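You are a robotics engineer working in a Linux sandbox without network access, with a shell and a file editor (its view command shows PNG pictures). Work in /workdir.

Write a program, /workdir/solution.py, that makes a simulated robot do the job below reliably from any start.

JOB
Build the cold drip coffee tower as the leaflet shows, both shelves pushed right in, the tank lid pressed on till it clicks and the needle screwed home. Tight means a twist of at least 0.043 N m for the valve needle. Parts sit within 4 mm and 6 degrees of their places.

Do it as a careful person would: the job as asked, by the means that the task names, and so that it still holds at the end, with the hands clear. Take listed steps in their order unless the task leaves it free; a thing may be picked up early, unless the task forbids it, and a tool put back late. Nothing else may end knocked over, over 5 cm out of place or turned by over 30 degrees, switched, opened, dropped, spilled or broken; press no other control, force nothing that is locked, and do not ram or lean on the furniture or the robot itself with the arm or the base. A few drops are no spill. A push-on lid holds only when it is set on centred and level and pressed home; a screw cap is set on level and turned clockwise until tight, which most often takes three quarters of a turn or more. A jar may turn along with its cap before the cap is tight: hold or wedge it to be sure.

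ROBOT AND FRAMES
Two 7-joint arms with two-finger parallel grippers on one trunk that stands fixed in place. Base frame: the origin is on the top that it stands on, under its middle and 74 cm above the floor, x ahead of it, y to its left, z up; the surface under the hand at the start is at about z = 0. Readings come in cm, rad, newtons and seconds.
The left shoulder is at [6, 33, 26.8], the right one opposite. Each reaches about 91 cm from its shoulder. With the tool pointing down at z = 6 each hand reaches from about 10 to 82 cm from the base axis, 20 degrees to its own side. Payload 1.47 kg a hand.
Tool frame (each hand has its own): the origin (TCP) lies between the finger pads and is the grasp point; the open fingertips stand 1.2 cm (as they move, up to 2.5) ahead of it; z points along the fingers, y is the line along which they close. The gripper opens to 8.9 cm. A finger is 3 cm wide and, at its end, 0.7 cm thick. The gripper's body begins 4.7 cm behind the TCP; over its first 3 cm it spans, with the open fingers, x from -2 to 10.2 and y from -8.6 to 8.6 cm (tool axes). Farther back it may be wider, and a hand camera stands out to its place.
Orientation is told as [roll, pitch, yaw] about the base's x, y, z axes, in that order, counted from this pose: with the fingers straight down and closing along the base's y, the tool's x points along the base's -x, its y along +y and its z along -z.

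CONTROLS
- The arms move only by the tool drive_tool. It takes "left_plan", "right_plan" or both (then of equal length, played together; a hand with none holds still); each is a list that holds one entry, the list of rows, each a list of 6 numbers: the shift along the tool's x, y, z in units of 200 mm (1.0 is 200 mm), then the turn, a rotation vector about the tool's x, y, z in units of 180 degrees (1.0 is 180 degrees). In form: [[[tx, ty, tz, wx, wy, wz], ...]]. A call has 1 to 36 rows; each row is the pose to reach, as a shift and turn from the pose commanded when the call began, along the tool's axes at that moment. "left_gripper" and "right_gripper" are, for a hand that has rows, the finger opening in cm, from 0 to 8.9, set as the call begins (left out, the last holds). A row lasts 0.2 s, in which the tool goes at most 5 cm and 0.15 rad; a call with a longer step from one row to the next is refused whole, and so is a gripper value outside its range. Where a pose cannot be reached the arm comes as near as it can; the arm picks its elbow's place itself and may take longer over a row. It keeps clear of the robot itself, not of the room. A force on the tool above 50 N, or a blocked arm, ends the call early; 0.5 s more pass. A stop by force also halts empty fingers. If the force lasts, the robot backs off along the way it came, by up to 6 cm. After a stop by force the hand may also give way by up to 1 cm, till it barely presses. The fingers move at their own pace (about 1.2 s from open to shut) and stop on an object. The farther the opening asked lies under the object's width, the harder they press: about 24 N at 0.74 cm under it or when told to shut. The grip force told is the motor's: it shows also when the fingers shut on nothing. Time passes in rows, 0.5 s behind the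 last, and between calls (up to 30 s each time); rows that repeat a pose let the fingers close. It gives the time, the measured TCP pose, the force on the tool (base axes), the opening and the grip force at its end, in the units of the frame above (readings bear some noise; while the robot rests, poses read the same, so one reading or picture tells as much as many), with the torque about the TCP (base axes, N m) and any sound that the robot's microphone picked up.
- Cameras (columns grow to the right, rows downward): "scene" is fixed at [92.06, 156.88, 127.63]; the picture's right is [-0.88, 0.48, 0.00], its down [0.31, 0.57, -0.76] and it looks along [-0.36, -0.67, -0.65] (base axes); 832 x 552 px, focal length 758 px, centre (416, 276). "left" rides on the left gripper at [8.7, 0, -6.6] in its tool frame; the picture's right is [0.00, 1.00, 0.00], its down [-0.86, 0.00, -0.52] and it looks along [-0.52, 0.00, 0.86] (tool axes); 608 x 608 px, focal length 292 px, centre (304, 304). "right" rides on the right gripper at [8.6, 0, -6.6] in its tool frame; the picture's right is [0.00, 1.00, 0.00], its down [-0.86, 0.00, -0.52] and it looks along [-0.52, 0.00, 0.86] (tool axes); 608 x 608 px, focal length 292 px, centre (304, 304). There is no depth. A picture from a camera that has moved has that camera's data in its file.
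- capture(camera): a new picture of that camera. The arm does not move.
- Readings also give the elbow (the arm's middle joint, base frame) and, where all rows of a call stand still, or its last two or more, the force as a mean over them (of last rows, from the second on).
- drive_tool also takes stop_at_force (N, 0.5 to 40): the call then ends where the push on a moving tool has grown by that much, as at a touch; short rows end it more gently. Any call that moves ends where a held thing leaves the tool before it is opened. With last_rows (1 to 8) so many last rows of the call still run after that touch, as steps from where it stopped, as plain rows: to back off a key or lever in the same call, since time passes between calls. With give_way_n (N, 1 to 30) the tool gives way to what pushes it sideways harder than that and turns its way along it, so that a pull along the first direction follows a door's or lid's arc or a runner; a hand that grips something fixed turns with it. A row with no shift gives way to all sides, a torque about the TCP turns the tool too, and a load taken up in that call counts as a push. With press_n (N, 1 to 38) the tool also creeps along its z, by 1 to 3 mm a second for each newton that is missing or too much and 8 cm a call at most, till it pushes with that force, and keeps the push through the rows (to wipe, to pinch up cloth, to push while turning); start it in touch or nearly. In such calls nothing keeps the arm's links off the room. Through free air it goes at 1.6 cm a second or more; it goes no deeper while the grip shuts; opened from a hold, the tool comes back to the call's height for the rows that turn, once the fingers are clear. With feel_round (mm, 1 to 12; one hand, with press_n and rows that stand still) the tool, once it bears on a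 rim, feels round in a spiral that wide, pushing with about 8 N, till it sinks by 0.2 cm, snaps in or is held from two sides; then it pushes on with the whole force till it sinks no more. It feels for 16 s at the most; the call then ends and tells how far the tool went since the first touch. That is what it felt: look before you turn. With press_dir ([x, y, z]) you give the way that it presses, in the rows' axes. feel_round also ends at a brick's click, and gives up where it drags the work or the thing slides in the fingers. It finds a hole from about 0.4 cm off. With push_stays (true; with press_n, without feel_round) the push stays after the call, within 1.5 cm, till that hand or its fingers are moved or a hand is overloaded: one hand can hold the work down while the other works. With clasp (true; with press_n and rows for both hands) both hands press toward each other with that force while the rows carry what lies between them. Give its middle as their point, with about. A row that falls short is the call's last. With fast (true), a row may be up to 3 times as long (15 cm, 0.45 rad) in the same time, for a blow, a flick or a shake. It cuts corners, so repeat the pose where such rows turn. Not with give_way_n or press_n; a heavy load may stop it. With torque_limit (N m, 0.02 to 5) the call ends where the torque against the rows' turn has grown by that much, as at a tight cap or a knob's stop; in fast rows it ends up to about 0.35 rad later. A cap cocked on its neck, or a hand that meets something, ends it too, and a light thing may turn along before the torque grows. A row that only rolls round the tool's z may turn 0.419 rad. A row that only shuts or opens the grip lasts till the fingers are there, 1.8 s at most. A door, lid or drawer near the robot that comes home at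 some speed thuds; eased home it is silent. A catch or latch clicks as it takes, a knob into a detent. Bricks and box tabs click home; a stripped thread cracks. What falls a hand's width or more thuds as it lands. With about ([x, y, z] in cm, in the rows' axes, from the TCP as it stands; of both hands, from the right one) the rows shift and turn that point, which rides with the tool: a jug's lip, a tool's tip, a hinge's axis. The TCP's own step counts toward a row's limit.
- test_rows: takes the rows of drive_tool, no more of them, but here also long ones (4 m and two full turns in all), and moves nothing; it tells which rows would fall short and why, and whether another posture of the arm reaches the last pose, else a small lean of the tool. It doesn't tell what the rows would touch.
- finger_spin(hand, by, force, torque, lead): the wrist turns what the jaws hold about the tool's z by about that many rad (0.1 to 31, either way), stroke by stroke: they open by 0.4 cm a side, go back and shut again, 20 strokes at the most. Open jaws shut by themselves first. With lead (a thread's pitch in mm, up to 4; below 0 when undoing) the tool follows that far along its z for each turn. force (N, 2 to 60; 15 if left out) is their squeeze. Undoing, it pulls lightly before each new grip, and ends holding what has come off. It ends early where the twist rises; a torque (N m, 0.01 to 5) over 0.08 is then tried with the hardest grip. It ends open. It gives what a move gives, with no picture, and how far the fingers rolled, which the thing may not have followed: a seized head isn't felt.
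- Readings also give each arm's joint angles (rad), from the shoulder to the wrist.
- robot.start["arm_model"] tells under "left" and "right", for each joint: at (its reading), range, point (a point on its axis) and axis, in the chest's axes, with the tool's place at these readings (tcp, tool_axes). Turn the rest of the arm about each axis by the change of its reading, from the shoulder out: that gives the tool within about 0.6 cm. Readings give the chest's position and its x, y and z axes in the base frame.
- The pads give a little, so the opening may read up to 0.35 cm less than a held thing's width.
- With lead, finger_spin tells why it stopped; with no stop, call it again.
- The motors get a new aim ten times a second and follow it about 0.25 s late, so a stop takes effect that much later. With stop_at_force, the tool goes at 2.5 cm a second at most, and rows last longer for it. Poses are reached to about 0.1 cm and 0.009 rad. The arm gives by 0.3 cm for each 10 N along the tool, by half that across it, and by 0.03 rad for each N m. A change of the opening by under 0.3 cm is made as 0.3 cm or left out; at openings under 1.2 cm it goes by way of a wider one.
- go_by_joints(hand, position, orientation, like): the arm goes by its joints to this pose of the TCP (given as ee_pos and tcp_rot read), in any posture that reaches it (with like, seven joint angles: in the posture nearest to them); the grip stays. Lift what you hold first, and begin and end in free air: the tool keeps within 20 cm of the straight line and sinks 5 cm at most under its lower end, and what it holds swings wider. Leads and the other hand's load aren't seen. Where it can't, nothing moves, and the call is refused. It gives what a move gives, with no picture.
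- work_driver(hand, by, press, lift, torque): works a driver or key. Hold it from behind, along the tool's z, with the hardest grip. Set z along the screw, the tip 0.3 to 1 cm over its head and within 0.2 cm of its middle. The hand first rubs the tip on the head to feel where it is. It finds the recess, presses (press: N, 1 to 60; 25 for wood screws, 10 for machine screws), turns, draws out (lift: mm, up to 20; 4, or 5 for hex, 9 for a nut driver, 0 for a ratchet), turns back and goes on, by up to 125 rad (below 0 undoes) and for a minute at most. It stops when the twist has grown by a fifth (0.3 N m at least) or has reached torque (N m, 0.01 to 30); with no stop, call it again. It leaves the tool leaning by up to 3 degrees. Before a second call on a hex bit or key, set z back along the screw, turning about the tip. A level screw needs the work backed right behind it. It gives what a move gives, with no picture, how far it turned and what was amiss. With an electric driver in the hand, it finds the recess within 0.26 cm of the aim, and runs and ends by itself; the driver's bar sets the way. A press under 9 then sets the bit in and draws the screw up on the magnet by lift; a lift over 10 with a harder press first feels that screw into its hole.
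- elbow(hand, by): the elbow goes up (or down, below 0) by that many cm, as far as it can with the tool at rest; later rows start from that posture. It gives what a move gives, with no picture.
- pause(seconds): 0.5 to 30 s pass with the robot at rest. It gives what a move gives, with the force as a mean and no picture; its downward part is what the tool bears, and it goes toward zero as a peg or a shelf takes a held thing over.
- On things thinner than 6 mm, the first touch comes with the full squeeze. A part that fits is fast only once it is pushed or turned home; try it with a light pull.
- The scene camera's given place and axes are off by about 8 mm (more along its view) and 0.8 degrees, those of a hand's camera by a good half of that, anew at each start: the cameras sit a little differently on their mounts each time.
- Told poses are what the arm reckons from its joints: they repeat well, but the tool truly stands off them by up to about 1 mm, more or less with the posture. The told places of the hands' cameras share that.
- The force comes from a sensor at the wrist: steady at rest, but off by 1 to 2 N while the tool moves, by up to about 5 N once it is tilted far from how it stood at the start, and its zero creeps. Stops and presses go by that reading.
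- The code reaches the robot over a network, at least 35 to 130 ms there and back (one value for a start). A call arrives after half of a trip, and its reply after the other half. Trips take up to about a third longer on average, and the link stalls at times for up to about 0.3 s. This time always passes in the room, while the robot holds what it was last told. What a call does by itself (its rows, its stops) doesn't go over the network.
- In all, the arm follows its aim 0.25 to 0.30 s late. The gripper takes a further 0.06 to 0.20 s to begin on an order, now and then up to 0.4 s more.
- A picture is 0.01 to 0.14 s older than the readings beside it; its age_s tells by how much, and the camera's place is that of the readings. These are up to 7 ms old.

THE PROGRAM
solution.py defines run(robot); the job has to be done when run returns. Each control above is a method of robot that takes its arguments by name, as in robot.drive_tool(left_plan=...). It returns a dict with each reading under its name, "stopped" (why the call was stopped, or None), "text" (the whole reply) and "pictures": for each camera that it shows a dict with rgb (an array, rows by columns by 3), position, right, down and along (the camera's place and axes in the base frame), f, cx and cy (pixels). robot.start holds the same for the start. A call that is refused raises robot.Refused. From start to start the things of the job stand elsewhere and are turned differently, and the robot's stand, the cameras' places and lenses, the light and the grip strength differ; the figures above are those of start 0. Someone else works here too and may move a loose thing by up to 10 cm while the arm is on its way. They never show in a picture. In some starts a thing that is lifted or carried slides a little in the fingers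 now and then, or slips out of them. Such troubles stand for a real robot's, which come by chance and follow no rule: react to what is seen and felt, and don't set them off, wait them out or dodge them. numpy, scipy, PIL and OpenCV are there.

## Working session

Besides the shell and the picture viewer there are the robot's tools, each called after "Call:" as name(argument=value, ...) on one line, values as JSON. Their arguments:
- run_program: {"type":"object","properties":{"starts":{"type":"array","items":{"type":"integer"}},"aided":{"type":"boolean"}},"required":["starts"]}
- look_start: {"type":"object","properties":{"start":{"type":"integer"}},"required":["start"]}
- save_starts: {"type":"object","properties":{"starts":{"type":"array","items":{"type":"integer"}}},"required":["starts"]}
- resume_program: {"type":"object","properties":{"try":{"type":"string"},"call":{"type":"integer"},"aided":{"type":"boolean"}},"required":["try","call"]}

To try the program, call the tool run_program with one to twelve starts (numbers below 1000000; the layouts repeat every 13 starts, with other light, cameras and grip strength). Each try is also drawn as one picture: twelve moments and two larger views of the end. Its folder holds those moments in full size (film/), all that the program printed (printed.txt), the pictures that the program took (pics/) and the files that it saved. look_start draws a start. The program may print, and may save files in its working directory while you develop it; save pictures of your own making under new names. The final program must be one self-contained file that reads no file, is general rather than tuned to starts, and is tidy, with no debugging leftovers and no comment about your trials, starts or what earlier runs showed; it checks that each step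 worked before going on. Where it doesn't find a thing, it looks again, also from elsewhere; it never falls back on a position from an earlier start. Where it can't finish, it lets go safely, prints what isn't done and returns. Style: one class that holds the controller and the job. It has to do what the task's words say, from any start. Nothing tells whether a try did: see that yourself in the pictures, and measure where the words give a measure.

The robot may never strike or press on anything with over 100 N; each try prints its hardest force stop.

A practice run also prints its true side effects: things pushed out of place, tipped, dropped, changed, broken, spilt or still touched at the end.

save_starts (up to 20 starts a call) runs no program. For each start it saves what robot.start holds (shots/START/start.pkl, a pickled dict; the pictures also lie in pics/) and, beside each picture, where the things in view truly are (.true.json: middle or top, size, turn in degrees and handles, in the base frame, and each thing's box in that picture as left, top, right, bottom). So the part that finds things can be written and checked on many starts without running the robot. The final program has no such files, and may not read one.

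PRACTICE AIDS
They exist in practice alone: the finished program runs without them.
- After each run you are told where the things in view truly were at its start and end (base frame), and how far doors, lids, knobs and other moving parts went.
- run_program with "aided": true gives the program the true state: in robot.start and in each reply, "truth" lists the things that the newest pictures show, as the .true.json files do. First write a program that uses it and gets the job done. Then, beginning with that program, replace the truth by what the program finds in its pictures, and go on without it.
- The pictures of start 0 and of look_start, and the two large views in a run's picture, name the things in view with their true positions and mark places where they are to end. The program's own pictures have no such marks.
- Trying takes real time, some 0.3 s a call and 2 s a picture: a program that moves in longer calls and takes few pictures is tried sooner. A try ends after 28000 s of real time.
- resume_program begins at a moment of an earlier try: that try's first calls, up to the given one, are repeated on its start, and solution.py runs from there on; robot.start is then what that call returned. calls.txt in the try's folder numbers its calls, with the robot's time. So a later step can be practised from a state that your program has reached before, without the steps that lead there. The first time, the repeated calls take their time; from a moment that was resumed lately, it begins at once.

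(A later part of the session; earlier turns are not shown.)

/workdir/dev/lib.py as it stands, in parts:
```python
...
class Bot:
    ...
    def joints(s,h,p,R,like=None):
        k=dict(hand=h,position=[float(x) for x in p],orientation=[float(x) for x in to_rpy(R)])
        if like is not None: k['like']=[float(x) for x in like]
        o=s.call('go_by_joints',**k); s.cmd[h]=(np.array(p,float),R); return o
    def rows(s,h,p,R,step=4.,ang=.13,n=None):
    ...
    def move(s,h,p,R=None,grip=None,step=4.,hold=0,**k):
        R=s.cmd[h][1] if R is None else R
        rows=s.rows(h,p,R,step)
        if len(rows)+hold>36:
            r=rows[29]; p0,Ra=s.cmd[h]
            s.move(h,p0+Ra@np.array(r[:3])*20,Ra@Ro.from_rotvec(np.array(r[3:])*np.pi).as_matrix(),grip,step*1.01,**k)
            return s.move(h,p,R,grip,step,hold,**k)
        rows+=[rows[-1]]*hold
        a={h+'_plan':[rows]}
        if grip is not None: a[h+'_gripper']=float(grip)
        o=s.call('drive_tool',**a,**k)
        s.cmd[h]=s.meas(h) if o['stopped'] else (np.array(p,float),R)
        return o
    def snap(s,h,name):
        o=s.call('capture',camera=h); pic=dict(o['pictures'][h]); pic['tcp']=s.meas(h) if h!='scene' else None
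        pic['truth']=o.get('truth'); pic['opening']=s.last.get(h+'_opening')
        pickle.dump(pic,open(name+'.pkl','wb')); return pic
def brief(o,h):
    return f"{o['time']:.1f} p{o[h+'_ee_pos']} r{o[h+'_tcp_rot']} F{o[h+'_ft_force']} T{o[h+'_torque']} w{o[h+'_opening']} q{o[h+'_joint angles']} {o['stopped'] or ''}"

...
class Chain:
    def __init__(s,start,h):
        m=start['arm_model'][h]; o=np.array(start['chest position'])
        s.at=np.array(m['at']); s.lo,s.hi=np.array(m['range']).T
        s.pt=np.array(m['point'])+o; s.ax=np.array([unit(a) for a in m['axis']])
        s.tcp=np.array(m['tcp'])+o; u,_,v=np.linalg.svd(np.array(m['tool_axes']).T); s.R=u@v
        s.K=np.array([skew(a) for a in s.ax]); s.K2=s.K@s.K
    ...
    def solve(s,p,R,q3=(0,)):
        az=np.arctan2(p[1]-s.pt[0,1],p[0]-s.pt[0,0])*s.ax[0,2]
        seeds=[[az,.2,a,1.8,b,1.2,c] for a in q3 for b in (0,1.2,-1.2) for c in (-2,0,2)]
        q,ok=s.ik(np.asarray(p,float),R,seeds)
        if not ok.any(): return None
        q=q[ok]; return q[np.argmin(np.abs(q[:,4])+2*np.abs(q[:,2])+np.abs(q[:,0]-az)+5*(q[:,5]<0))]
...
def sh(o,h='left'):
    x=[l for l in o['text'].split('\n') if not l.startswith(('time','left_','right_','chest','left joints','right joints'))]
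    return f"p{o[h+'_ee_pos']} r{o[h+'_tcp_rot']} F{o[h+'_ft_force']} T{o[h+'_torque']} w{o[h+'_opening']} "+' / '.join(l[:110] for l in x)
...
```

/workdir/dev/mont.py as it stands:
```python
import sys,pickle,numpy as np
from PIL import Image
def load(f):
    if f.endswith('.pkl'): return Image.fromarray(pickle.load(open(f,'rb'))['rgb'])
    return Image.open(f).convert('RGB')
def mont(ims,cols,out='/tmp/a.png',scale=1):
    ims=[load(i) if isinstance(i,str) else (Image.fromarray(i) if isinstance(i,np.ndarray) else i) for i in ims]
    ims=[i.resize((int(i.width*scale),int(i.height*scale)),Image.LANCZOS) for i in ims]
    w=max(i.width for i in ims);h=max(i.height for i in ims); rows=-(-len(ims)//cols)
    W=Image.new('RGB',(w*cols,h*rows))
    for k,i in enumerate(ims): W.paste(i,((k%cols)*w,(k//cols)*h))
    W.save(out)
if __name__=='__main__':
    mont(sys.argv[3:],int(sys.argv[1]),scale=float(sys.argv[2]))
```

View /tmp/a.png

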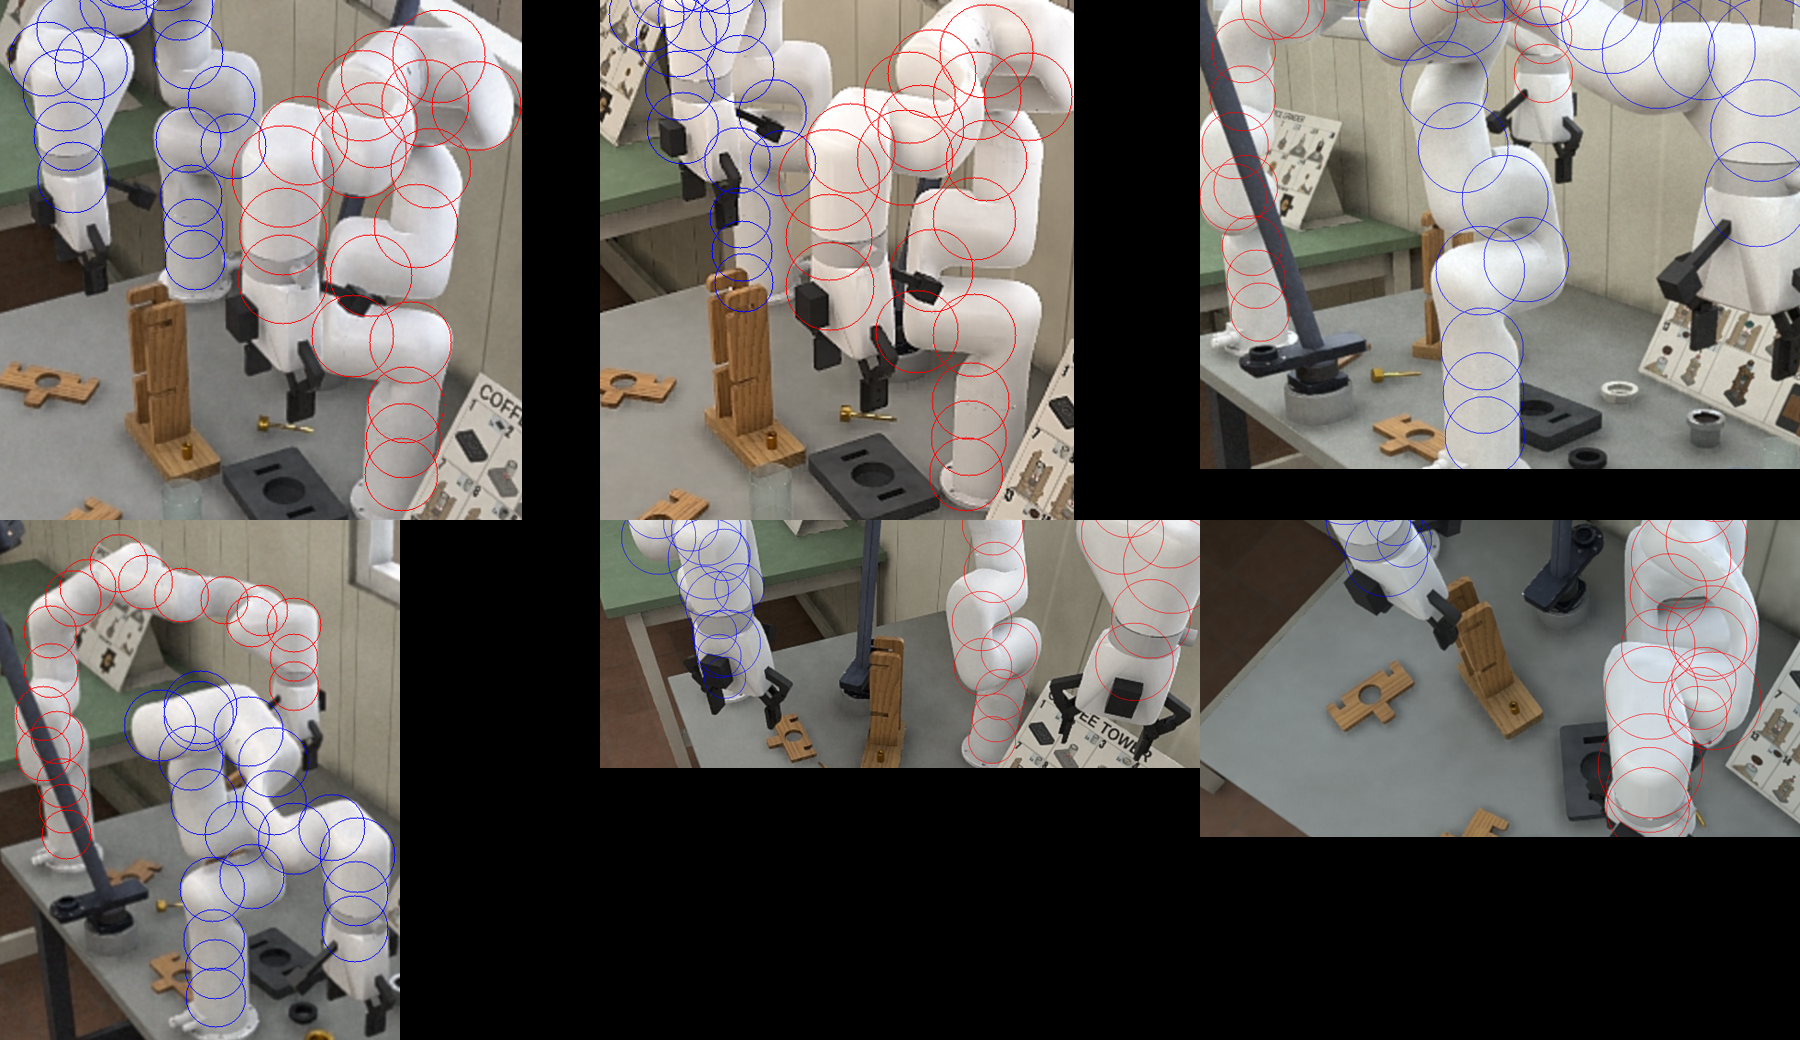

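```bash
cd /workdir; cat > dev/core.py <<'E'
import numpy as np
from scipy.spatial import ConvexHull
from scipy.spatial.transform import Rotation

UP = np.array([0.0, 0.0, 1.0])
TOOL_DOWN = np.diag([-1.0, 1.0, -1.0])
HANDS = ("left", "right")
FULL_OPEN = 8.9

MAST = np.array([(0, 0, 3, 6.0), (0, 0, 10, 5.0), (-9, 0, 11, 3.5)]
                + [(-1 - 19 * t, 0, 12 + 76 * t, 3.0) for t in np.linspace(0, 1.2, 20)])


class Trouble(Exception):
    """A step did not work out."""


def unit(v):
    v = np.asarray(v, float)
    return v / np.linalg.norm(v, axis=-1, keepdims=True)


def heading(angle):
    return np.array([np.cos(angle), np.sin(angle), 0.0])


def frame(position=(0, 0, 0), rotation=np.eye(3)):
    pose = np.eye(4)
    pose[:3, :3], pose[:3, 3] = rotation, position
    return pose


def spin(axis, angle):
    return Rotation.from_euler(axis, angle).as_matrix()


def standing(position, yaw=0.0):
    return frame(position, spin("z", yaw))


def tool_pose(position, yaw, lean=0.0):
    """Fingers down, the camera toward yaw + pi; a positive lean lifts the camera's side."""
    return frame(position, spin("z", yaw) @ spin("y", lean) @ TOOL_DOWN)


def shifted(pose, offset):
    return frame(offset) @ pose


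def apply(pose, points):
    return np.asarray(points, float) @ pose[:3, :3].T + pose[:3, 3]


def yaw_of(pose):
    return np.arctan2(pose[1, 0], pose[0, 0])


def tip_length(opening):
    """How far the fingertips stand ahead of the TCP."""
    return np.sqrt(5.5 ** 2 - (opening / 2 - 0.9) ** 2) - 3.0


def hand_balls(opening):
    """Spheres (x, y, z, radius) that cover the hand, in the tool frame."""
    half, tip = opening / 2, tip_length(opening)
    side = [(x, half + 0.45, tip - 0.6, 0.6) for x in (-0.95, 0, 0.95)]
    side += [(x, half + 0.75, tip - z, 0.85) for x in (-0.7, 0.7) for z in (1.8, 3.2, 4.6)]
    side += [(0, half + 2.5, tip - 6, 1.2), (0, 4.5 + 0.72 * half, -4.7 - 0.4 * half, 1.2),
             (0, 3, -6.8, 2.5), (0, 2.1, -10, 3.1)]
    middle = [(0, 0, -6.8, 2.5), (0, 0, -13.5, 4.4), (9.1, 0, -7.7, 2.0),
              (6.6, 0, -9.6, 0.9), (4.9, 0, -10.7, 0.9)]
    return np.array(side + [(x, -y, z, r) for x, y, z, r in side] + middle)


def solid(pose, centre, half, radius=0.0):
    """A box with half sizes `half`, widened by `radius` in its x-y plane."""
    return np.r_[apply(pose, centre), pose[:3, :3].ravel(), half, radius]


def distance_to(solids, points):
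    """Signed distance from each point to the nearest solid."""
    points = np.asarray(points)
    nearest = np.full(points.shape[:-1], 1e3)
    for s in solids:
        d = np.abs((points - s[:3]) @ s[3:12].reshape(3, 3)) - s[12:15]
        flat = (np.hypot(np.maximum(d[..., 0], 0), np.maximum(d[..., 1], 0))
                + np.minimum(np.maximum(d[..., 0], d[..., 1]), 0) - s[15])
        nearest = np.minimum(nearest, np.hypot(np.maximum(flat, 0), np.maximum(d[..., 2], 0))
                             + np.minimum(np.maximum(flat, d[..., 2]), 0))
    return nearest


def ball_gap(a, b):
    """Least gap between two sets of spheres, for each posture."""
    d = np.linalg.norm(a[..., :, None, :3] - b[..., None, :, :3], axis=-1)
    return (d - a[..., :, None, 3] - b[..., None, :, 3]).min(axis=(-1, -2))


class Core:
    def __init__(self, robot):
        self.robot = robot
        self.state = dict(robot.start)
        self.rng = np.random.default_rng(0)
        self.chains = {hand: self.read_chain(hand) for hand in HANDS}
        self.aims = {hand: self.measured(hand) for hand in HANDS}
        self.hand = "left"
        self.things = {}
        self.load = np.zeros((0, 4))
        self.room = None

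    # ---- readings ----

    def call(self, control, **arguments):
        reply = getattr(self.robot, control)(**arguments)
        self.state.update(reply)
        return reply

    def reading(self, name, hand=None):
        return np.array(self.state[f"{hand or self.hand}_{name}"], float)

    def measured(self, hand=None):
        turn = Rotation.from_euler("xyz", self.reading("tcp_rot", hand)).as_matrix()
        return frame(self.reading("ee_pos", hand), turn @ TOOL_DOWN)

    @property
    def aim(self):
        return self.aims[self.hand]

    # ---- kinematics ----

    def read_chain(self, hand):
        model = self.state["arm_model"][hand]
        chest = frame(self.state["chest position"], np.transpose(self.state["chest axes"]))
        axes = unit(model["axis"]) @ chest[:3, :3].T
        tool = frame(model["tcp"], Rotation.from_matrix(np.transpose(model["tool_axes"])).as_matrix())
        low, high = np.transpose(model["range"])
        return dict(at=np.array(model["at"]), low=low, high=high, axes=axes, tool=chest @ tool,
                    points=apply(chest, model["point"]), side=np.sign(axes[0, 2]),
                    cross=np.cross(np.eye(3), axes[:, None]))

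    def forward(self, q, hand=None):
        """Tool poses, joint points and joint axes for an array of postures."""
        chain = self.chains[hand or self.hand]
        change = (np.atleast_2d(q) - chain["at"])[..., None, None]
        cross = chain["cross"]
        turns = np.eye(3) + np.sin(change) * cross + (1 - np.cos(change)) * (cross @ cross)
        pose = np.tile(np.eye(4), (len(turns), 1, 1))
        points, axes = np.zeros((2, len(turns), 7, 3))
        for j in range(7):
            points[:, j] = pose[:, :3, :3] @ chain["points"][j] + pose[:, :3, 3]
            axes[:, j] = pose[:, :3, :3] @ chain["axes"][j]
            pose[:, :3, :3] = pose[:, :3, :3] @ turns[:, j]
            pose[:, :3, 3] = points[:, j] - pose[:, :3, :3] @ chain["points"][j]
        return pose @ chain["tool"], points, axes

    def inverse(self, goals, q, rounds):
        """Moves each posture by least joint motion to its goal; tells which got there."""
        chain = self.chains[self.hand]
        q = np.array(q, float)
        for _ in range(rounds):
            poses, points, axes = self.forward(q)
            turn = Rotation.from_matrix(goals[:, :3, :3] @ poses[:, :3, :3].transpose(0, 2, 1))
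            error = np.c_[(goals[:, :3, 3] - poses[:, :3, 3]) / 25, turn.as_rotvec()]
            levers = np.cross(axes, poses[:, None, :3, 3] - points) / 25
            jacobian = np.concatenate([levers, axes], axis=2)
            normal = jacobian.transpose(0, 2, 1) @ jacobian + 1e-3 * np.eye(6)
            step = (jacobian @ np.linalg.solve(normal, error[..., None]))[..., 0]
            q += step / np.maximum(1, np.abs(step).max(axis=1, keepdims=True) / 0.4)
            q[:, 6] = (q[:, 6] + np.pi) % (2 * np.pi) - np.pi
            q[:, :6] = np.clip(q[:, :6], chain["low"][:6], chain["high"][:6])
        inside = np.all((q > chain["low"] + 0.1) & (q < chain["high"] - 0.1), axis=1)
        return q, inside & (np.linalg.norm(error, axis=1) < 4e-3) & (q[:, 3] > 0.6)

    def arm_balls(self, q, hand=None):
        """Tool poses, and spheres over the arm: seven up to the upper arm, the elbow, the rest."""
        poses, p, a = self.forward(q, hand)
        side = self.chains[hand or self.hand]["side"]
        shoulder, upper, elbow, wrist = p[:, 0], p[:, 2] - p[:, 0], p[:, 3], p[:, 4]
        fore, back = -side * a[:, 4], -poses[:, :3, 2]
        balls = [(shoulder - 22 * UP, 5.8), (shoulder - 15 * UP, 5.2), (shoulder - 8 * UP, 5.2),
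                 (shoulder, 5.4), (shoulder + 7.5 * side * a[:, 1], 5.4),
                 (shoulder + 0.27 * upper + 6 * side * a[:, 1], 5.4),
                 (shoulder + 0.5 * upper + side * a[:, 1], 5.4), (shoulder + 0.75 * upper, 5.2),
                 (elbow, 5.4), (elbow - 6.5 * side * a[:, 3], 5.4),
                 (wrist + 28 * fore - 4 * side * a[:, 3], 5.4), (wrist + 21 * fore, 5.0),
                 (wrist + 14 * fore, 5.0), (wrist + 7 * fore - 4 * side * a[:, 5], 4.5),
                 (wrist - 5 * side * a[:, 5], 4.8), (wrist + side * a[:, 5], 4.6),
                 (poses[:, :3, 3] + 24.5 * back, 5.0), (poses[:, :3, 3] + 18.5 * back, 4.2)]
        return poses, np.stack([np.c_[c, np.full(len(c), r)] for c, r in balls], axis=1)

    # ---- keeping clear ----

    def obstacles(self, without=()):
        return [s for name, pose in self.things.items() if name not in without
                for s in self.solids_of(name, pose)]

    def carried_balls(self, poses, opening):
        local = np.vstack([hand_balls(opening), self.load])
        centres = local[:, :3] @ poses[:, :3, :3].transpose(0, 2, 1) + poses[:, None, :3, 3]
        return np.concatenate([centres, np.broadcast_to(local[:, 3:], centres.shape[:2] + (1,))], axis=2)

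    def hand_gap(self, poses, opening, near=()):
        """Gap between the hand with its load and all things but those that it works on."""
        balls = self.carried_balls(poses, opening)
        return (distance_to(self.obstacles(near), balls[..., :3]) - balls[..., 3]).min(axis=1)

    def arm_gap(self, q, opening):
        """Gap between the arm and the things, the table, the walls and the rest of the robot."""
        other = HANDS[self.hand == "left"]
        other_pose, other_arm = self.arm_balls(self.reading("joint angles", other), other)
        fixed = np.vstack([MAST, other_arm[0], np.r_[apply(other_pose[0], (2, 0, -5)), 10.0]])
        poses, arm = self.arm_balls(q)
        outer = np.concatenate([arm[:, 12:], self.carried_balls(poses, opening)], axis=1)
        links = arm[:, 6:]
        gaps = [(distance_to(self.obstacles(), links[..., :3]) - links[..., 3]).min(axis=1) - 0.5,
                (links[..., 2] - links[..., 3]).min(axis=1) - 1,
                ball_gap(links, fixed) - 1, ball_gap(outer, fixed) - 1, ball_gap(outer, arm[:, :8])]
        if self.room is not None:
            beyond = (arm[:, 7:12, :2] @ self.room[:, :2].T + self.room[:, 2]).max(axis=(1, 2))
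            gaps.append(3 - beyond)
        return np.min(gaps, axis=0)

    def mark_room(self):
        """The walls are unseen, so the elbows keep to the hull of places that are surely free."""
        spots = [chain["points"][0] + 11 * heading(a) for chain in self.chains.values()
                 for a in np.arange(12) * np.pi / 6]
        spots += [pose[:3, 3] for pose in self.things.values()]
        spots += [self.robot.start[f"{hand}_ee_pos"] for hand in HANDS]
        self.room = ConvexHull(np.array(spots)[:, :2]).equations

    def choose(self, routes, opening, near=(), costs=None, least=0.3):
        """Picks the best of some routes of tool poses; gives its index and first posture."""
        routes = np.array(routes)
        count, length = routes.shape[:2]
        costs = np.zeros(count) if costs is None else np.array(costs, float)
        gaps = self.hand_gap(routes.reshape(-1, 4, 4), opening, near).reshape(count, length).min(axis=1)
        costs = costs + np.maximum(0, 2.5 - gaps) ** 2
        order = [i for i in np.argsort(costs) if gaps[i] > least]
        for first in range(0, len(order), 12):
            index = np.repeat(order[first:first + 12], 30)
            q, cost = self.postures(routes[index], opening)
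            best = np.argmin(cost + costs[index])
            if np.isfinite(cost[best]):
                return index[best], q[best]
        raise Trouble("no free posture reaches there")

    def postures(self, routes, opening):
        """Tries a random posture on each route, from its last pose back to its first."""
        chain = self.chains[self.hand]
        now = self.reading("joint angles")
        toward = routes[:, -1, :2, 3] - chain["points"][0, :2]
        spread = self.rng.choice([0.15, 0.5, 1.0], (len(routes), 1)) * [1, 0.5, 1.3, 0.3, 1.5, 0.5, 0]
        q = [0, 0.1, 0, 1.8, 0, 1.2, 0] + spread * self.rng.normal(size=(len(routes), 7))
        q[:, 0] += chain["side"] * np.arctan2(toward[:, 1], toward[:, 0])
        q[::10] = now
        q, good = self.inverse(routes[:, -1], q, 30)
        cost = np.where(good, 0.0, np.inf)
        for step in range(routes.shape[1] - 1, -1, -1):
            alive = np.flatnonzero(np.isfinite(cost))
            if not len(alive):
                break
            moved, good = self.inverse(routes[alive, step], q[alive], 6)
            gap = self.arm_gap(moved, opening)
            good &= (gap > 0.8) & (np.abs(moved - q[alive]).max(axis=1) < 1.0)
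            slack = np.minimum(moved - chain["low"], chain["high"] - moved).min(axis=1)
            strain = (0.4 * np.maximum(0, 3.5 - gap) ** 2 + 8 * np.maximum(0, 0.4 - slack)
                      + 4 * np.maximum(0, 1.0 - moved[:, 3]) + 0.5 * np.abs(moved[:, [2, 4]]).sum(axis=1)
                      + 2 * np.maximum(0, 0.3 - moved[:, 5]))
            cost[alive] = np.where(good, np.maximum(cost[alive], strain), np.inf)
            q[alive] = moved
        return q, cost + 0.15 * np.abs(q - now).sum(axis=1)

    def gaps_along(self, a, b):
        """Gaps along the straight way between two postures, with the fingers kept downward."""
        q = np.linspace(a, b, int(np.abs(b - a).max() / 0.04) + 2)
        opening = float(self.reading("opening"))
        poses = self.forward(q)[0]
        balls = self.carried_balls(poses, opening)
        gaps = np.min([self.arm_gap(q, opening) + 1, self.hand_gap(poses, opening),
                       (balls[..., 2] - balls[..., 3]).min(axis=1)], axis=0)
        return np.where(poses[:, 2, 2] < -0.3, gaps, -1)

    def find_way(self, start, goal):
        """A list of postures with free straight ways between them (two growing trees)."""
        chain = self.chains[self.hand]
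        ends = [min(2.5, 0.8 * self.gaps_along(q, q)[0]) for q in (start, goal)]

        def free(a, b):
            gaps = self.gaps_along(a, b)
            q = np.linspace(a, b, len(gaps))
            need = np.min([np.full(len(q), 2.5)] + [end + 5 * np.abs(q - at).max(axis=1)
                                                   for end, at in zip(ends, (start, goal))], axis=0)
            return np.all(gaps >= np.where(need > 0, need, need - 1))

        def grow(tree, target, limit):
            way = min(tree, key=lambda w: np.abs(w[-1] - target).sum())
            step = target - way[-1]
            new = way[-1] + step * min(1, limit / np.abs(step).max())
            if free(way[-1], new):
                tree.append(way + [new])
                return tree[-1]
            return None

        if free(start, goal):
            return [start, goal]
        trees = [[start]], [[goal]]
        for attempt in range(600):
            spread = min(1.0, 0.25 + attempt / 200)
            target = start + (goal - start) * self.rng.random() + spread * self.rng.normal(size=7)
            mine = grow(trees[attempt % 2], np.clip(target, chain["low"] + 0.15, chain["high"] - 0.15), 0.7)
            theirs = mine and grow(trees[1 - attempt % 2], mine[-1], np.inf)
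            if theirs:
                way = theirs + mine[-2::-1] if attempt % 2 else mine + theirs[-2::-1]
                short = [0]
                while short[-1] < len(way) - 1:
                    short.append(next(j for j in range(len(way) - 1, short[-1], -1)
                                      if j == short[-1] + 1 or free(way[short[-1]], way[j])))
                return [way[j] for j in short]
        raise Trouble("no free way there")

    # ---- moving ----

    def travel(self, goal):
        """Goes to a posture by the joints, round all that is known to stand in the way."""
        way = self.find_way(self.reading("joint angles"), goal)
        legs = list(zip(way, way[1:]))
        while legs:
            a, b = legs.pop(0)
            poses = self.forward(np.linspace(a, b, 15))[0]
            path = poses[:, :3, 3]
            stray = path - np.linspace(path[0], path[-1], 15)
            if np.linalg.norm(stray, axis=1).max() > 12 or path[:, 2].min() < path[[0, -1], 2].min() - 3:
                legs[:0] = [(a, (a + b) / 2), ((a + b) / 2, b)]
                continue
            angles = Rotation.from_matrix(poses[-1, :3, :3] @ TOOL_DOWN).as_euler("xyz")
            try:
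                reply = self.call("go_by_joints", hand=self.hand, position=path[-1].tolist(),
                                  orientation=angles.tolist(), like=b.tolist())
            except self.robot.Refused as refusal:
                raise Trouble(f"the arm refused a move: {refusal}") from refusal
            self.aims[self.hand] = self.measured() if reply["stopped"] else poses[-1]
            if reply["stopped"]:
                raise Trouble(f"the arm was stopped on its way: {reply['stopped']}")

    def go(self, routes, opening, near=(), costs=None, least=0.3):
        """Goes to the first pose of the best route, and gives that route's index."""
        index, posture = self.choose(routes, opening, near, costs, least)
        self.travel(posture)
        return index

    def line(self, goal, step=3.0, opening=None, hold=0, **options):
        """Drives the tool straight to a pose; tells whether the call was stopped on the way."""
        while True:
            start = self.aim
            change = np.linalg.inv(start) @ goal
            shift, turn = change[:3, 3], Rotation.from_matrix(change[:3, :3]).as_rotvec()
            count = int(max(np.linalg.norm(shift) / step, np.linalg.norm(turn) / min(0.12, step / 10))) + 1
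            parts = np.minimum(np.arange(1, min(count + hold, 36) + 1) / count, 1)
            rows = np.outer(parts, np.r_[shift / 20, turn / np.pi])
            arguments = {f"{self.hand}_plan": [rows.tolist()], **options}
            if opening is not None:
                arguments[f"{self.hand}_gripper"] = float(opening)
            reply = self.call("drive_tool", **arguments)
            done = parts[-1]
            if "short by" in reply["text"]:
                self.aims[self.hand] = self.measured()
                raise Trouble("the tool fell short of its pose")
            if reply["stopped"]:
                if "on the row's line" not in reply["stopped"] or not shift.any():
                    self.aims[self.hand] = self.measured()
                    return True
                got = (np.linalg.inv(start) @ self.measured())[:3, 3]
                done = got @ shift / (shift @ shift)
            self.aims[self.hand] = start @ frame(shift * done, Rotation.from_rotvec(turn * done).as_matrix())
            if reply["stopped"] or done == 1:
                return bool(reply["stopped"])

    def grip(self, opening):
        self.line(self.aim, opening=opening)
        return float(self.reading("opening"))
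E
cat > dev/exp.py <<'E'
import pickle,time
from core import *
np.set_printoptions(precision=2,suppress=True,linewidth=200)
CAM=frame([8.65,0,-6.57],Rotation.from_matrix(np.array([[0,1,0],[-.856,0,-.517],[-.517,0,.856]]).T).as_matrix())
SZ={'carafe':(2.9,7.2),'ring':(2.9,1.7),'collar':(2.6,1.8),'glass':(2.5,6.1),'basket':(2.7,4),'plate':(2.4,2.4),'nozzle':(2.6,2.3),'tank':(2.9,7.1),'lid':(2.9,1.6)}
def cam_pose(eye,target,down):
    a=unit(np.subtract(target,eye)); d=np.asarray(down,float); d=unit(d-a*(d@a))
    return frame(eye,np.c_[np.cross(d,a),d,a])@np.linalg.inv(CAM)
class Exp(Core):
    def solids_of(s,name,T):
        k=name.rstrip('12')
        if k in SZ: r,h=SZ[k]; return [solid(T,(0,0,h/2),(0,0,h/2),r)]
        if k=='base': return [solid(T,(0,0,1.3),(8.5,6,1.3))]
        if k=='block': return [solid(T,(0,0,1.3),(8.5,4,1.3)),solid(T,(5.5,0,2.3),(0,0,2.3),1)]
        if k=='upright': return [solid(T,(0,0,12.25),(.6,3,12.25))]
        if k=='shelf': return [solid(T,(0,0,.5),(7.6,3.1,.5)),solid(T,(0,-4.6,.5),(1.4,1.5,.5))]
        if k=='needle': return [solid(T,(0,0,1.2),(0,0,1.2),3)]
        if k=='leaflet': return [solid(T@frame((0,0,13.25),spin('x',.942)),(0,0,0),(21,16.4,.3))]
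    def truth(s,cam='scene',set=True):
        o=s.call('capture',camera=cam); return s.take(o['truth'],set)
    def take(s,tr,set=True):
        s.T={}
        for t in tr:
            k=t['name'].split()[-1]; c=np.array(t['centre']); y=np.radians(t['yaw']); c[2]=t['foot_top_z'][0]
            if k=='needle': c[2]=0
            T=standing(c,y)
            if k=='shelf': T=T@frame((0,1.5,0))
            if k in('shelf','upright'): k+='2' if k+'1' in s.T else '1'
            s.T[k]=t
            if set: s.things[k]=T
        return s.T
    def ts(s,*ks):
        T=s.truth(set=False)
        print('   TRUE',' | '.join(f"{k} {T[k]['centre']} y{T[k]['yaw']} t{T[k]['tilt']}" for k in ks if k in T))
    def sh(s,tag=''):
        h=s.hand; o=s.state
        x=[l[:130] for l in o['text'].split('\n') if not l.startswith(('time','left_','right_','chest','left joints','right joints'))]
        x=' / '.join(x).replace('the force on the tool changed by as much as was asked; the commanded pose now lies on the row','FORCE')
        print(f"{tag} t{o['time']} p{o[h+'_ee_pos']} e{s.measured()[:3,3]-s.aim[:3,3]} r{o[h+'_tcp_rot']} F{o[h+'_ft_force']} T{o[h+'_torque']} w{o[h+'_opening']} {x}")
    def snap(s,name,h=None):
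        h=h or s.hand
        o=s.call('capture',camera=h); pic=dict(o['pictures'][h]); pic['truth']=o.get('truth')
        if h!='scene': pic['tool']=s.measured(h); pic['opening']=float(s.reading('opening',h)); pic['hand']=h; pic['q']=s.reading('joint angles',h)
        pickle.dump(pic,open(name+'.pkl','wb')); return pic
    def view(s,name,eyes,target,downs):
        try: s.go([[cam_pose(e,target,d)] for e in eyes for d in downs],8.9,least=1.5); s.snap(name)
        except Trouble as e: print(name,e)
    def pick(s,k,z,w,yaws=np.arange(12)*np.pi/6,at=(0,0,0),lean=0,lift=9):
        c=apply(s.things[k],at)*[1,1,0]
        G=[tool_pose(c+UP*z,y,lean) for y in yaws]
        i=s.go([[shifted(g,UP*lift),shifted(g,UP*4),g] for g in G],w,near=[k])
        s.line(shifted(G[i],UP*2),opening=w); s.line(G[i],step=.5,hold=2); s.grip(0); s.sh('grip '+k)
        s.hold=np.linalg.inv(s.measured())@s.things[k]; T=s.things.pop(k)
        pts=[(0,0,z,SZ[k][0]) for z in (1,SZ[k][1]-1)] if k in SZ else [(0,0,z,3) for z in range(2,24,3)] if k[0]=='u' else [(x,0,.5,3.2) for x in(-5,0,5)] if k[0]=='s' else [(0,0,0,4)]
        pts=np.array(pts,float); s.load=np.c_[apply(s.hold,pts[:,:3]),pts[:,3]]
        s.line(shifted(G[i],UP*2.5),step=.5); s.line(shifted(G[i],UP*lift)); return G[i]
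    def drop(s,k,w):
        s.things[k]=s.measured()@s.hold; s.load=np.zeros((0,4)); s.grip(w)
E
cat > solution.py <<'E'
import sys
sys.path.insert(0,'/workdir/dev')
from exp import *
def run(robot):
    s=Exp(robot); s.take(robot.start['truth']); s.mark_room()
    ring=[heading(a) for a in np.arange(12)*np.pi/6]
    show=np.array([48,12,28.])
    s.hand='right'; s.go([[cam_pose(show+[0,-17,0],show,UP)]],8.9)
    s.hand='left'
    g=tool_pose([45,30,25],2.5); s.go([[g]],8.9); s.sh('arrive')
    for d in ([1,0,0],[-1,0,0],[0,1,0],[0,-1,0],[0,0,3],[0,0,-3],[.2,0,0],[-.2,0,0]):
        s.line(shifted(g,d)); s.line(g); s.sh(str(d)); s.call('pause',seconds=1); s.sh('   pause')
    for i in range(4):
        s.line(shifted(g,[.05*(i+1),0,0])); s.sh('small')
    for k,z in (('collar',2.5),('tank',7),('lid',2.4),('upright2',24.5),('needle',2.7)):
        s.truth(); T=s.things[k]; c=T[:3,3]*[1,1,0]
        if k[0]!='u':
            s.view(k+'_top',[c+UP*(18 if k!='tank' else 22)],c,ring)
        if k=='needle':
            s.view('needle_side',[c+UP*7+heading(yaw_of(T)+a)*17 for a in (0,np.pi)],c,[UP]); continue
        w=8.5 if k[0]!='u' else 3.5
        g=s.pick(k,z,w,**({} if k[0]!='u' else dict(yaws=[yaw_of(T)+np.pi/2,yaw_of(T)-np.pi/2])))
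        s.snap(k+'_held')
        if k[0]=='u':
            for i,(dz,yaw) in enumerate(((22,np.pi),(12,np.pi),(22,-np.pi/2))):
                s.go([[tool_pose(show+UP*dz,yaw)]],2); s.snap(f'{k}_side{i}','right')
        else:
            s.go([[tool_pose(show+UP*(z-SZ[k][1]/2),-np.pi/2)]],6); s.snap(k+'_side','right')
            s.line(shifted(s.aim,UP*7)); s.snap(k+'_under','right')
        s.go([[shifted(g,UP*9),g]],6,least=-9); s.line(shifted(g,UP*3)); s.line(g,step=.2,stop_at_force=4); s.sh('put'); s.drop(k,w); s.line(shifted(g,UP*9))
    c=s.things['block'][:3,3]; c=apply(s.things['block'],(5.5,0,2.6))
    s.view('block',[c+UP*16+heading(yaw_of(s.things['block']))*14],c,[UP,-UP])
    s.view('block2',[c+UP*6+heading(yaw_of(s.things['block'])-np.pi/2)*18],c,[UP,-UP])
E
```

```text
(no output)
```

Call:
run_program(starts=[10], aided=true)

```text
start 10: the program crashed; ended at 52 s after 40 calls; force stops 0; side effects: none; picture: runs/009_start10/film.png
truly, at the start (base frame, cm): slate base middle [30.2, 25.6, 1.3], turned 163.0 degrees; slotted upright middle [20.9, -2.8, 12.8], turned 71.0 degrees; slotted shelf middle [54.2, 7.5, 0.5], turned 108.0 degrees; slotted upright middle [22.7, 2.4, 12.8], turned 71.0 degrees; slotted shelf middle [39.8, -11.2, 0.5], turned -159.0 degrees; coffee carafe middle [36.0, 41.5, 3.6], turned 146.0 degrees; funnel ring middle [40.8, 6.1, 0.9], turned 56.0 degrees; rubber collar middle [56.2, 24.7, 0.9], turned -144.0 degrees; brew glass middle [25.3, 56.2, 3.1], turned 130.0 degrees; coffee basket middle [49.8, 39.8, 2.0], turned -130.0 degrees; shower plate middle [27.0, 66.9, 1.2], turned 50.0 degrees; drip nozzle middle [41.1, 52.1, 1.2], turned 157.0 degrees; water tank middle [36.3, 64.3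, 3.6], turned 109.0 degrees; tank lid middle [53.2, 55.4, 0.8], turned 116.0 degrees; valve needle middle [44.1, 24.5, 0.8], turned -35.0 degrees; parts block middle [22.7, 2.4, 2.3], turned 71.0 degrees
truly, at the end (base frame, cm): slate base middle [30.2, 25.6, 1.3], turned 163.0 degrees; slotted upright middle [20.9, -2.8, 12.8], turned 71.0 degrees; slotted shelf middle [54.2, 7.5, 0.5], turned 108.0 degrees; slotted upright middle [22.7, 2.4, 12.8], turned 71.0 degrees; slotted shelf middle [39.8, -11.2, 0.5], turned -159.0 degrees; coffee carafe middle [36.0, 41.5, 3.6], turned 146.0 degrees; funnel ring middle [40.8, 6.1, 0.9], turned 56.0 degrees; rubber collar middle [53.7, 20.0, 0.9], turned -147.0 degrees; brew glass middle [25.3, 56.2, 3.1], turned 130.0 degrees; coffee basket middle [49.8, 39.8, 2.0], turned -130.0 degrees; shower plate middle [27.0, 66.9, 1.2], turned 50.0 degrees; drip nozzle middle [41.1, 52.1, 1.2], turned 157.0 degrees; water tank middle [36.3, 64.3, 3.6], turned 109.0 degrees; tank lid middle [53.2, 55.4, 0.8], turned 116.0 degrees; valve needle middle [44.1, 24.5, 0.8], turned -35.0 degrees; parts block middle [22.7, 2.4, 2.3], turned 71.0 degrees
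] r[-0.003, 0.002, 2.501] F[0.1, -0.3, -0.4] T[0.05, 0.03, 0.0] w8.87 
[0, 0, 3] t24.0 p[45.02, 29.97, 25.03] e[ 0.02 -0.03  0.03] r[-0.002, 0.002, 2.501] F[0.1, 0.0, 0.0] T[0.0, 0.02, -0.01] w8.87 
   pause t25.6 p[45.0, 29.98, 25.04] e[ 0.   -0.02  0.04] r[-0.003, 0.002, 2.501] F[0.2, 0.1, 0.2] T[0.0, 0.05, 0.0] w8.87 
[0, 0, -3] t27.3 p[44.93, 29.98, 24.99] e[-0.07 -0.02 -0.01] r[-0.003, 0.004, 2.501] F[0.3, -0.2, -0.1] T[0.05, 0.06, -0.02] w8.87 
   pause t28.9 p[44.95, 29.98, 25.0] e[-0.05 -0.02  0.  ] r[-0.003, 0.002, 2.501] F[0.0, 0.1, 0.0] T[0.0, 0.02, -0.01] w8.87 
[0.2, 0, 0] t30.5 p[44.97, 29.99, 25.0] e[-0.03 -0.01  0.  ] r[-0.003, 0.002, 2.501] F[0.0, -0.1, 0.0] T[0.02, 0.02, -0.01] w8.87 
   pause t32.1 p[44.96, 29.99, 25.0] e[-0.04 -0.01  0.  ] r[-0.003, 0.002, 2.501] F[0.3, -0.2, -0.1] T[0.04, 0.06, -0.01] w8.87 
[-0.2, 0, 0] t33.8 p[44.95, 29.99, 24.97] e[-0.05 -0.01 -0.03] r[-0.003, 0.002, 2.501] F[0.1, 0.2, 0.2] T[-0.01, 0.02, 0.01] w8.87 
   pause t35.4 p[44.95, 29.99, 24.97] e[-0.05 -0.01 -0.03] r[-0.003, 0.002, 2.501] F[0.0, 0.1, 0.1] T[-0.02, 0.01, 0.0] w8.87 
small t36.2 p[45.05, 30.02, 24.98] e[ 0.    0.02 -0.02] r[-0.003, 0.002, 2.501] F[0.0, 0.2, 0.1] T[-0.02, 0.01, 0.01] w8.87 
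small t37.0 p[45.04, 30.02, 24.98] e[-0.06  0.02 -0.02] r[-0.003, 0.002, 2.501] F[0.1, 0.3, 0.2] T[-0.02, 0.01, 0.01] w8.87 
small t37.9 p[45.17, 29.96, 24.97] e[ 0.02 -0.04 -0.03] r[-0.003, 0.002, 2.501] F[-0.2, 0.2, 0.1] T[-0.05, -0.03, 0.01] w8.87 
small t38.7 p[45.17, 29.97, 24.97] e[-0.03 -0.03 -0.03] r[-0.003, 0.002, 2.501] F[-0.1, 0.2, 0.2] T[-0.04, -0.01, 0.0] w8.87 
grip collar t48.9 p[56.2, 24.69, 2.52] e[-0.   -0.01  0.02] r[0.004, 0.002, 0.523] F[-0.1, -0.1, -0.3] T[0.02, -0.01, 0.0] w0.0 
Traceback (most recent call last):
  File "solution.py", line 28, in run
    s.go([[tool_pose(show+UP*(z-SZ[k][1]/2),-np.pi/2)]],6); s.snap(k+'_side','right')
    ~~~~^^^^^^^^^^^^^^^^^^^^^^^^^^^^^^^^^^^^^^^^^^^^^^^^^^
  File "/workdir/dev/core.py", line 347, in go
    index, posture = self.choose(routes, opening, near, costs, least)
                     ~~~~~~~~~~~^^^^^^^^^^^^^^^^^^^^^^^^^^^^^^^^^^^^^
  File "/workdir/dev/core.py", line 245, in choose
    raise Trouble("no free posture reaches there")
core.Trouble: no free posture reaches there
```

```bash
cd /workdir; python3 - <<'E'
import re
s=open('dev/exp.py').read()
s=s.replace("""        s.line(shifted(G[i],UP*2),opening=w); s.line(G[i]""","""        s.line(shifted(G[i],UP*2),opening=w)
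        old=s.things[k]; s.truth(s.hand,set=False)
        if k in SZ and k in s.T and np.linalg.norm(np.array(s.T[k]['centre'][:2])-old[:2,3])>.3:
            print('MOVED',k); s.things[k]=standing([*s.T[k]['centre'][:2],0]); s.line(shifted(G[i],UP*lift)); return s.pick(k,z,w,yaws,at,lean,lift)
        s.line(G[i]""")
open('dev/exp.py','w').write(s)
s=open('dev/core.py').read()
s=s.replace("fixed = np.vstack([MAST, other_arm[0], np.r_[apply(other_pose[0], (2, 0, -5)), 10.0]])","other_hand = hand_balls(FULL_OPEN)\n        fixed = np.vstack([MAST, other_arm[0], np.c_[apply(other_pose[0], other_hand[:, :3]), other_hand[:, 3]]])")
open('dev/core.py','w').write(s)
s=open('solution.py').read()
s=re.sub(r"    g=tool_pose\(\[45.*?s.sh\('small'\)\n","",s,flags=re.S).replace('[0,-17,0]','[0,-19,0]')
open('solution.py','w').write(s)
E
head -8 runs/009_start10/printed.txt | cut -c1-100
```

```text
arrive t9.3 p[45.05, 29.99, 25.02] e[ 0.05 -0.01  0.02] r[-0.003, 0.002, 2.501] F[0.2, -0.1, 0.1] T[
[1, 0, 0] t11.0 p[44.95, 29.99, 24.91] e[-0.05 -0.01 -0.09] r[-0.003, 0.002, 2.501] F[0.1, 0.0, -0.1
   pause t12.6 p[44.97, 30.01, 24.93] e[-0.03  0.01 -0.07] r[-0.003, 0.002, 2.501] F[0.2, -0.2, 0.0]
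[-1, 0, 0] t14.3 p[45.03, 30.02, 25.0] e[0.03 0.02 0.  ] r[-0.002, 0.002, 2.503] F[0.0, 0.1, 0.2] T[
   pause t15.9 p[45.01, 30.0, 25.0] e[0.01 0.   0.  ] r[-0.003, 0.002, 2.501] F[0.0, 0.1, 0.2] T[-0.
[0, 1, 0] t17.5 p[44.99, 30.04, 24.97] e[-0.01  0.04 -0.03] r[-0.003, 0.002, 2.501] F[0.2, 0.1, -0.3
   pause t19.1 p[44.99, 30.05, 24.97] e[-0.01  0.05 -0.03] r[-0.003, 0.002, 2.501] F[0.2, 0.1, -0.1]
[0, -1, 0] t20.8 p[45.0, 29.99, 24.97] e[ 0.   -0.01 -0.03] r[-0.002, 0.002, 2.501] F[0.2, -0.1, -0.
```

Call:
run_program(starts=[10], aided=true)

```text
start 10: the program ran to its end; ended at 132 s after 94 calls; force stops 0; side effects: none; picture: runs/010_start10/film.png
truly, at the start (base frame, cm): slate base middle [30.2, 25.6, 1.3], turned 163.0 degrees; slotted upright middle [20.9, -2.8, 12.8], turned 71.0 degrees; slotted shelf middle [54.2, 7.5, 0.5], turned 108.0 degrees; slotted upright middle [22.7, 2.4, 12.8], turned 71.0 degrees; slotted shelf middle [39.8, -11.2, 0.5], turned -159.0 degrees; coffee carafe middle [36.0, 41.5, 3.6], turned 146.0 degrees; funnel ring middle [40.8, 6.1, 0.9], turned 56.0 degrees; rubber collar middle [56.2, 24.7, 0.9], turned -144.0 degrees; brew glass middle [25.3, 56.2, 3.1], turned 130.0 degrees; coffee basket middle [49.8, 39.8, 2.0], turned -130.0 degrees; shower plate middle [27.0, 66.9, 1.2], turned 50.0 degrees; drip nozzle middle [41.1, 52.1, 1.2], turned 157.0 degrees; water tank middle [36.3, 64.3, 3.6], turned 109.0 degrees; tank lid middle [53.2, 55.4, 0.8], turned 116.0 degrees; valve needle middle [44.1, 24.5, 0.8], turned -35.0 degrees; parts block middle [22.7, 2.4, 2.3], turned 71.0 degrees
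truly, at the end (base frame, cm): slate base middle [30.2, 25.6, 1.3], turned 163.0 degrees; slotted upright middle [20.9, -2.8, 12.8], turned 71.0 degrees; slotted shelf middle [54.2, 7.5, 0.5], turned 108.0 degrees; slotted upright middle [22.7, 2.4, 12.8], turned 71.0 degrees; slotted shelf middle [39.8, -11.2, 0.5], turned -159.0 degrees; coffee carafe middle [36.0, 41.5, 3.6], turned 146.0 degrees; funnel ring middle [40.8, 6.1, 0.9], turned 56.0 degrees; rubber collar middle [56.2, 24.7, 0.9], turned -142.0 degrees; brew glass middle [25.3, 56.2, 3.1], turned 130.0 degrees; coffee basket middle [49.8, 39.8, 2.0], turned -130.0 degrees; shower plate middle [27.0, 66.9, 1.2], turned 50.0 degrees; drip nozzle middle [41.1, 52.1, 1.2], turned 157.0 degrees; water tank middle [36.3, 64.3, 3.6], turned 109.0 degrees; tank lid middle [53.2, 55.4, 0.8], turned 117.0 degrees; valve needle middle [44.1, 24.5, 0.8], turned -35.0 degrees; parts block middle [22.7, 2.4, 2.3], turned 71.0 degrees
grip collar t16.8 p[56.21, 24.68, 2.62] e[ 0.01 -0.02  0.12] r[0.0, -0.001, -1.051] F[-1.1, 0.5, 3.1] T[-0.06, 0.06, 0.01] w3.23 
put t29.3 p[56.2, 24.65, 2.64] e[ 0.   -0.05 -0.  ] r[-0.002, 0.003, -1.049] F[0.3, -0.1, 0.2] T[0.01, 0.01, -0.01] w3.2 stopped in row 15 (left hand): FORCE's lin
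grip tank t41.2 p[36.32, 64.29, 7.02] e[ 0.02 -0.01  0.02] r[0.002, 0.004, -0.004] F[0.1, 0.0, 0.2] T[0.01, 0.04, 0.0] w5.81 
put t55.9 p[36.32, 64.33, 7.02] e[0.02 0.03 0.02] r[-0.001, 0.002, -0.002] F[-0.2, -0.2, -0.4] T[0.04, -0.02, 0.01] w5.81 
grip lid t67.9 p[53.24, 55.42, 2.4] e[0.04 0.02 0.  ] r[0.002, 0.0, -0.525] F[-0.3, 0.0, 0.2] T[-0.01, -0.05, 0.0] w5.75 
put t84.0 p[53.22, 55.43, 2.48] e[0.02 0.03 0.08] r[0.001, 0.002, -0.524] F[-0.1, -0.1, -0.4] T[0.03, 0.0, 0.0] w5.75 
grip upright2 t96.3 p[22.74, 2.43, 24.57] e[0.04 0.03 0.07] r[0.004, 0.002, 2.812] F[0.1, 0.1, -0.1] T[0.0, 0.02, 0.01] w1.19 
put t116.2 p[22.69, 2.37, 24.56] e[-0.01 -0.03  0.06] r[-0.003, 0.0, 2.808] F[0.3, 0.2, 0.3] T[0.05, 0.08, 0.01] w1.19 
block2 no free posture reaches there
```

```bash
cd /workdir/runs/010_start10; python3 -c "
import sys;sys.path.insert(0,'/workdir/dev')
from mont import *
ks='collar tank lid'.split()
r=lambda f,b,rot=180: load(f).rotate(rot).crop(b).resize((400,400),Image.LANCZOS)
mont([r(f'{k}_side.pkl',(224,224,384,384)) for k in ks]+[r('needle_top.pkl',(204,204,404,404),0)]+[r(f'{k}_under.pkl',(224,110,384,270)) for k in ks]+[r('needle_side.pkl',(204,204,404,404))]+[r(f'{k}_held.pkl',(154,250,454,550),0) for k in ks]+[r('block.pkl',(204,204,404,404))]+[r('upright2_side0.pkl',(204,150,404,350)),r('upright2_side2.pkl',(204,150,404,350)),r('upright2_side1.pkl',(154,100,454,400)),r('upright2_held.pkl',(154,130,454,430),0)],4)"
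```

```text
(no output)
```

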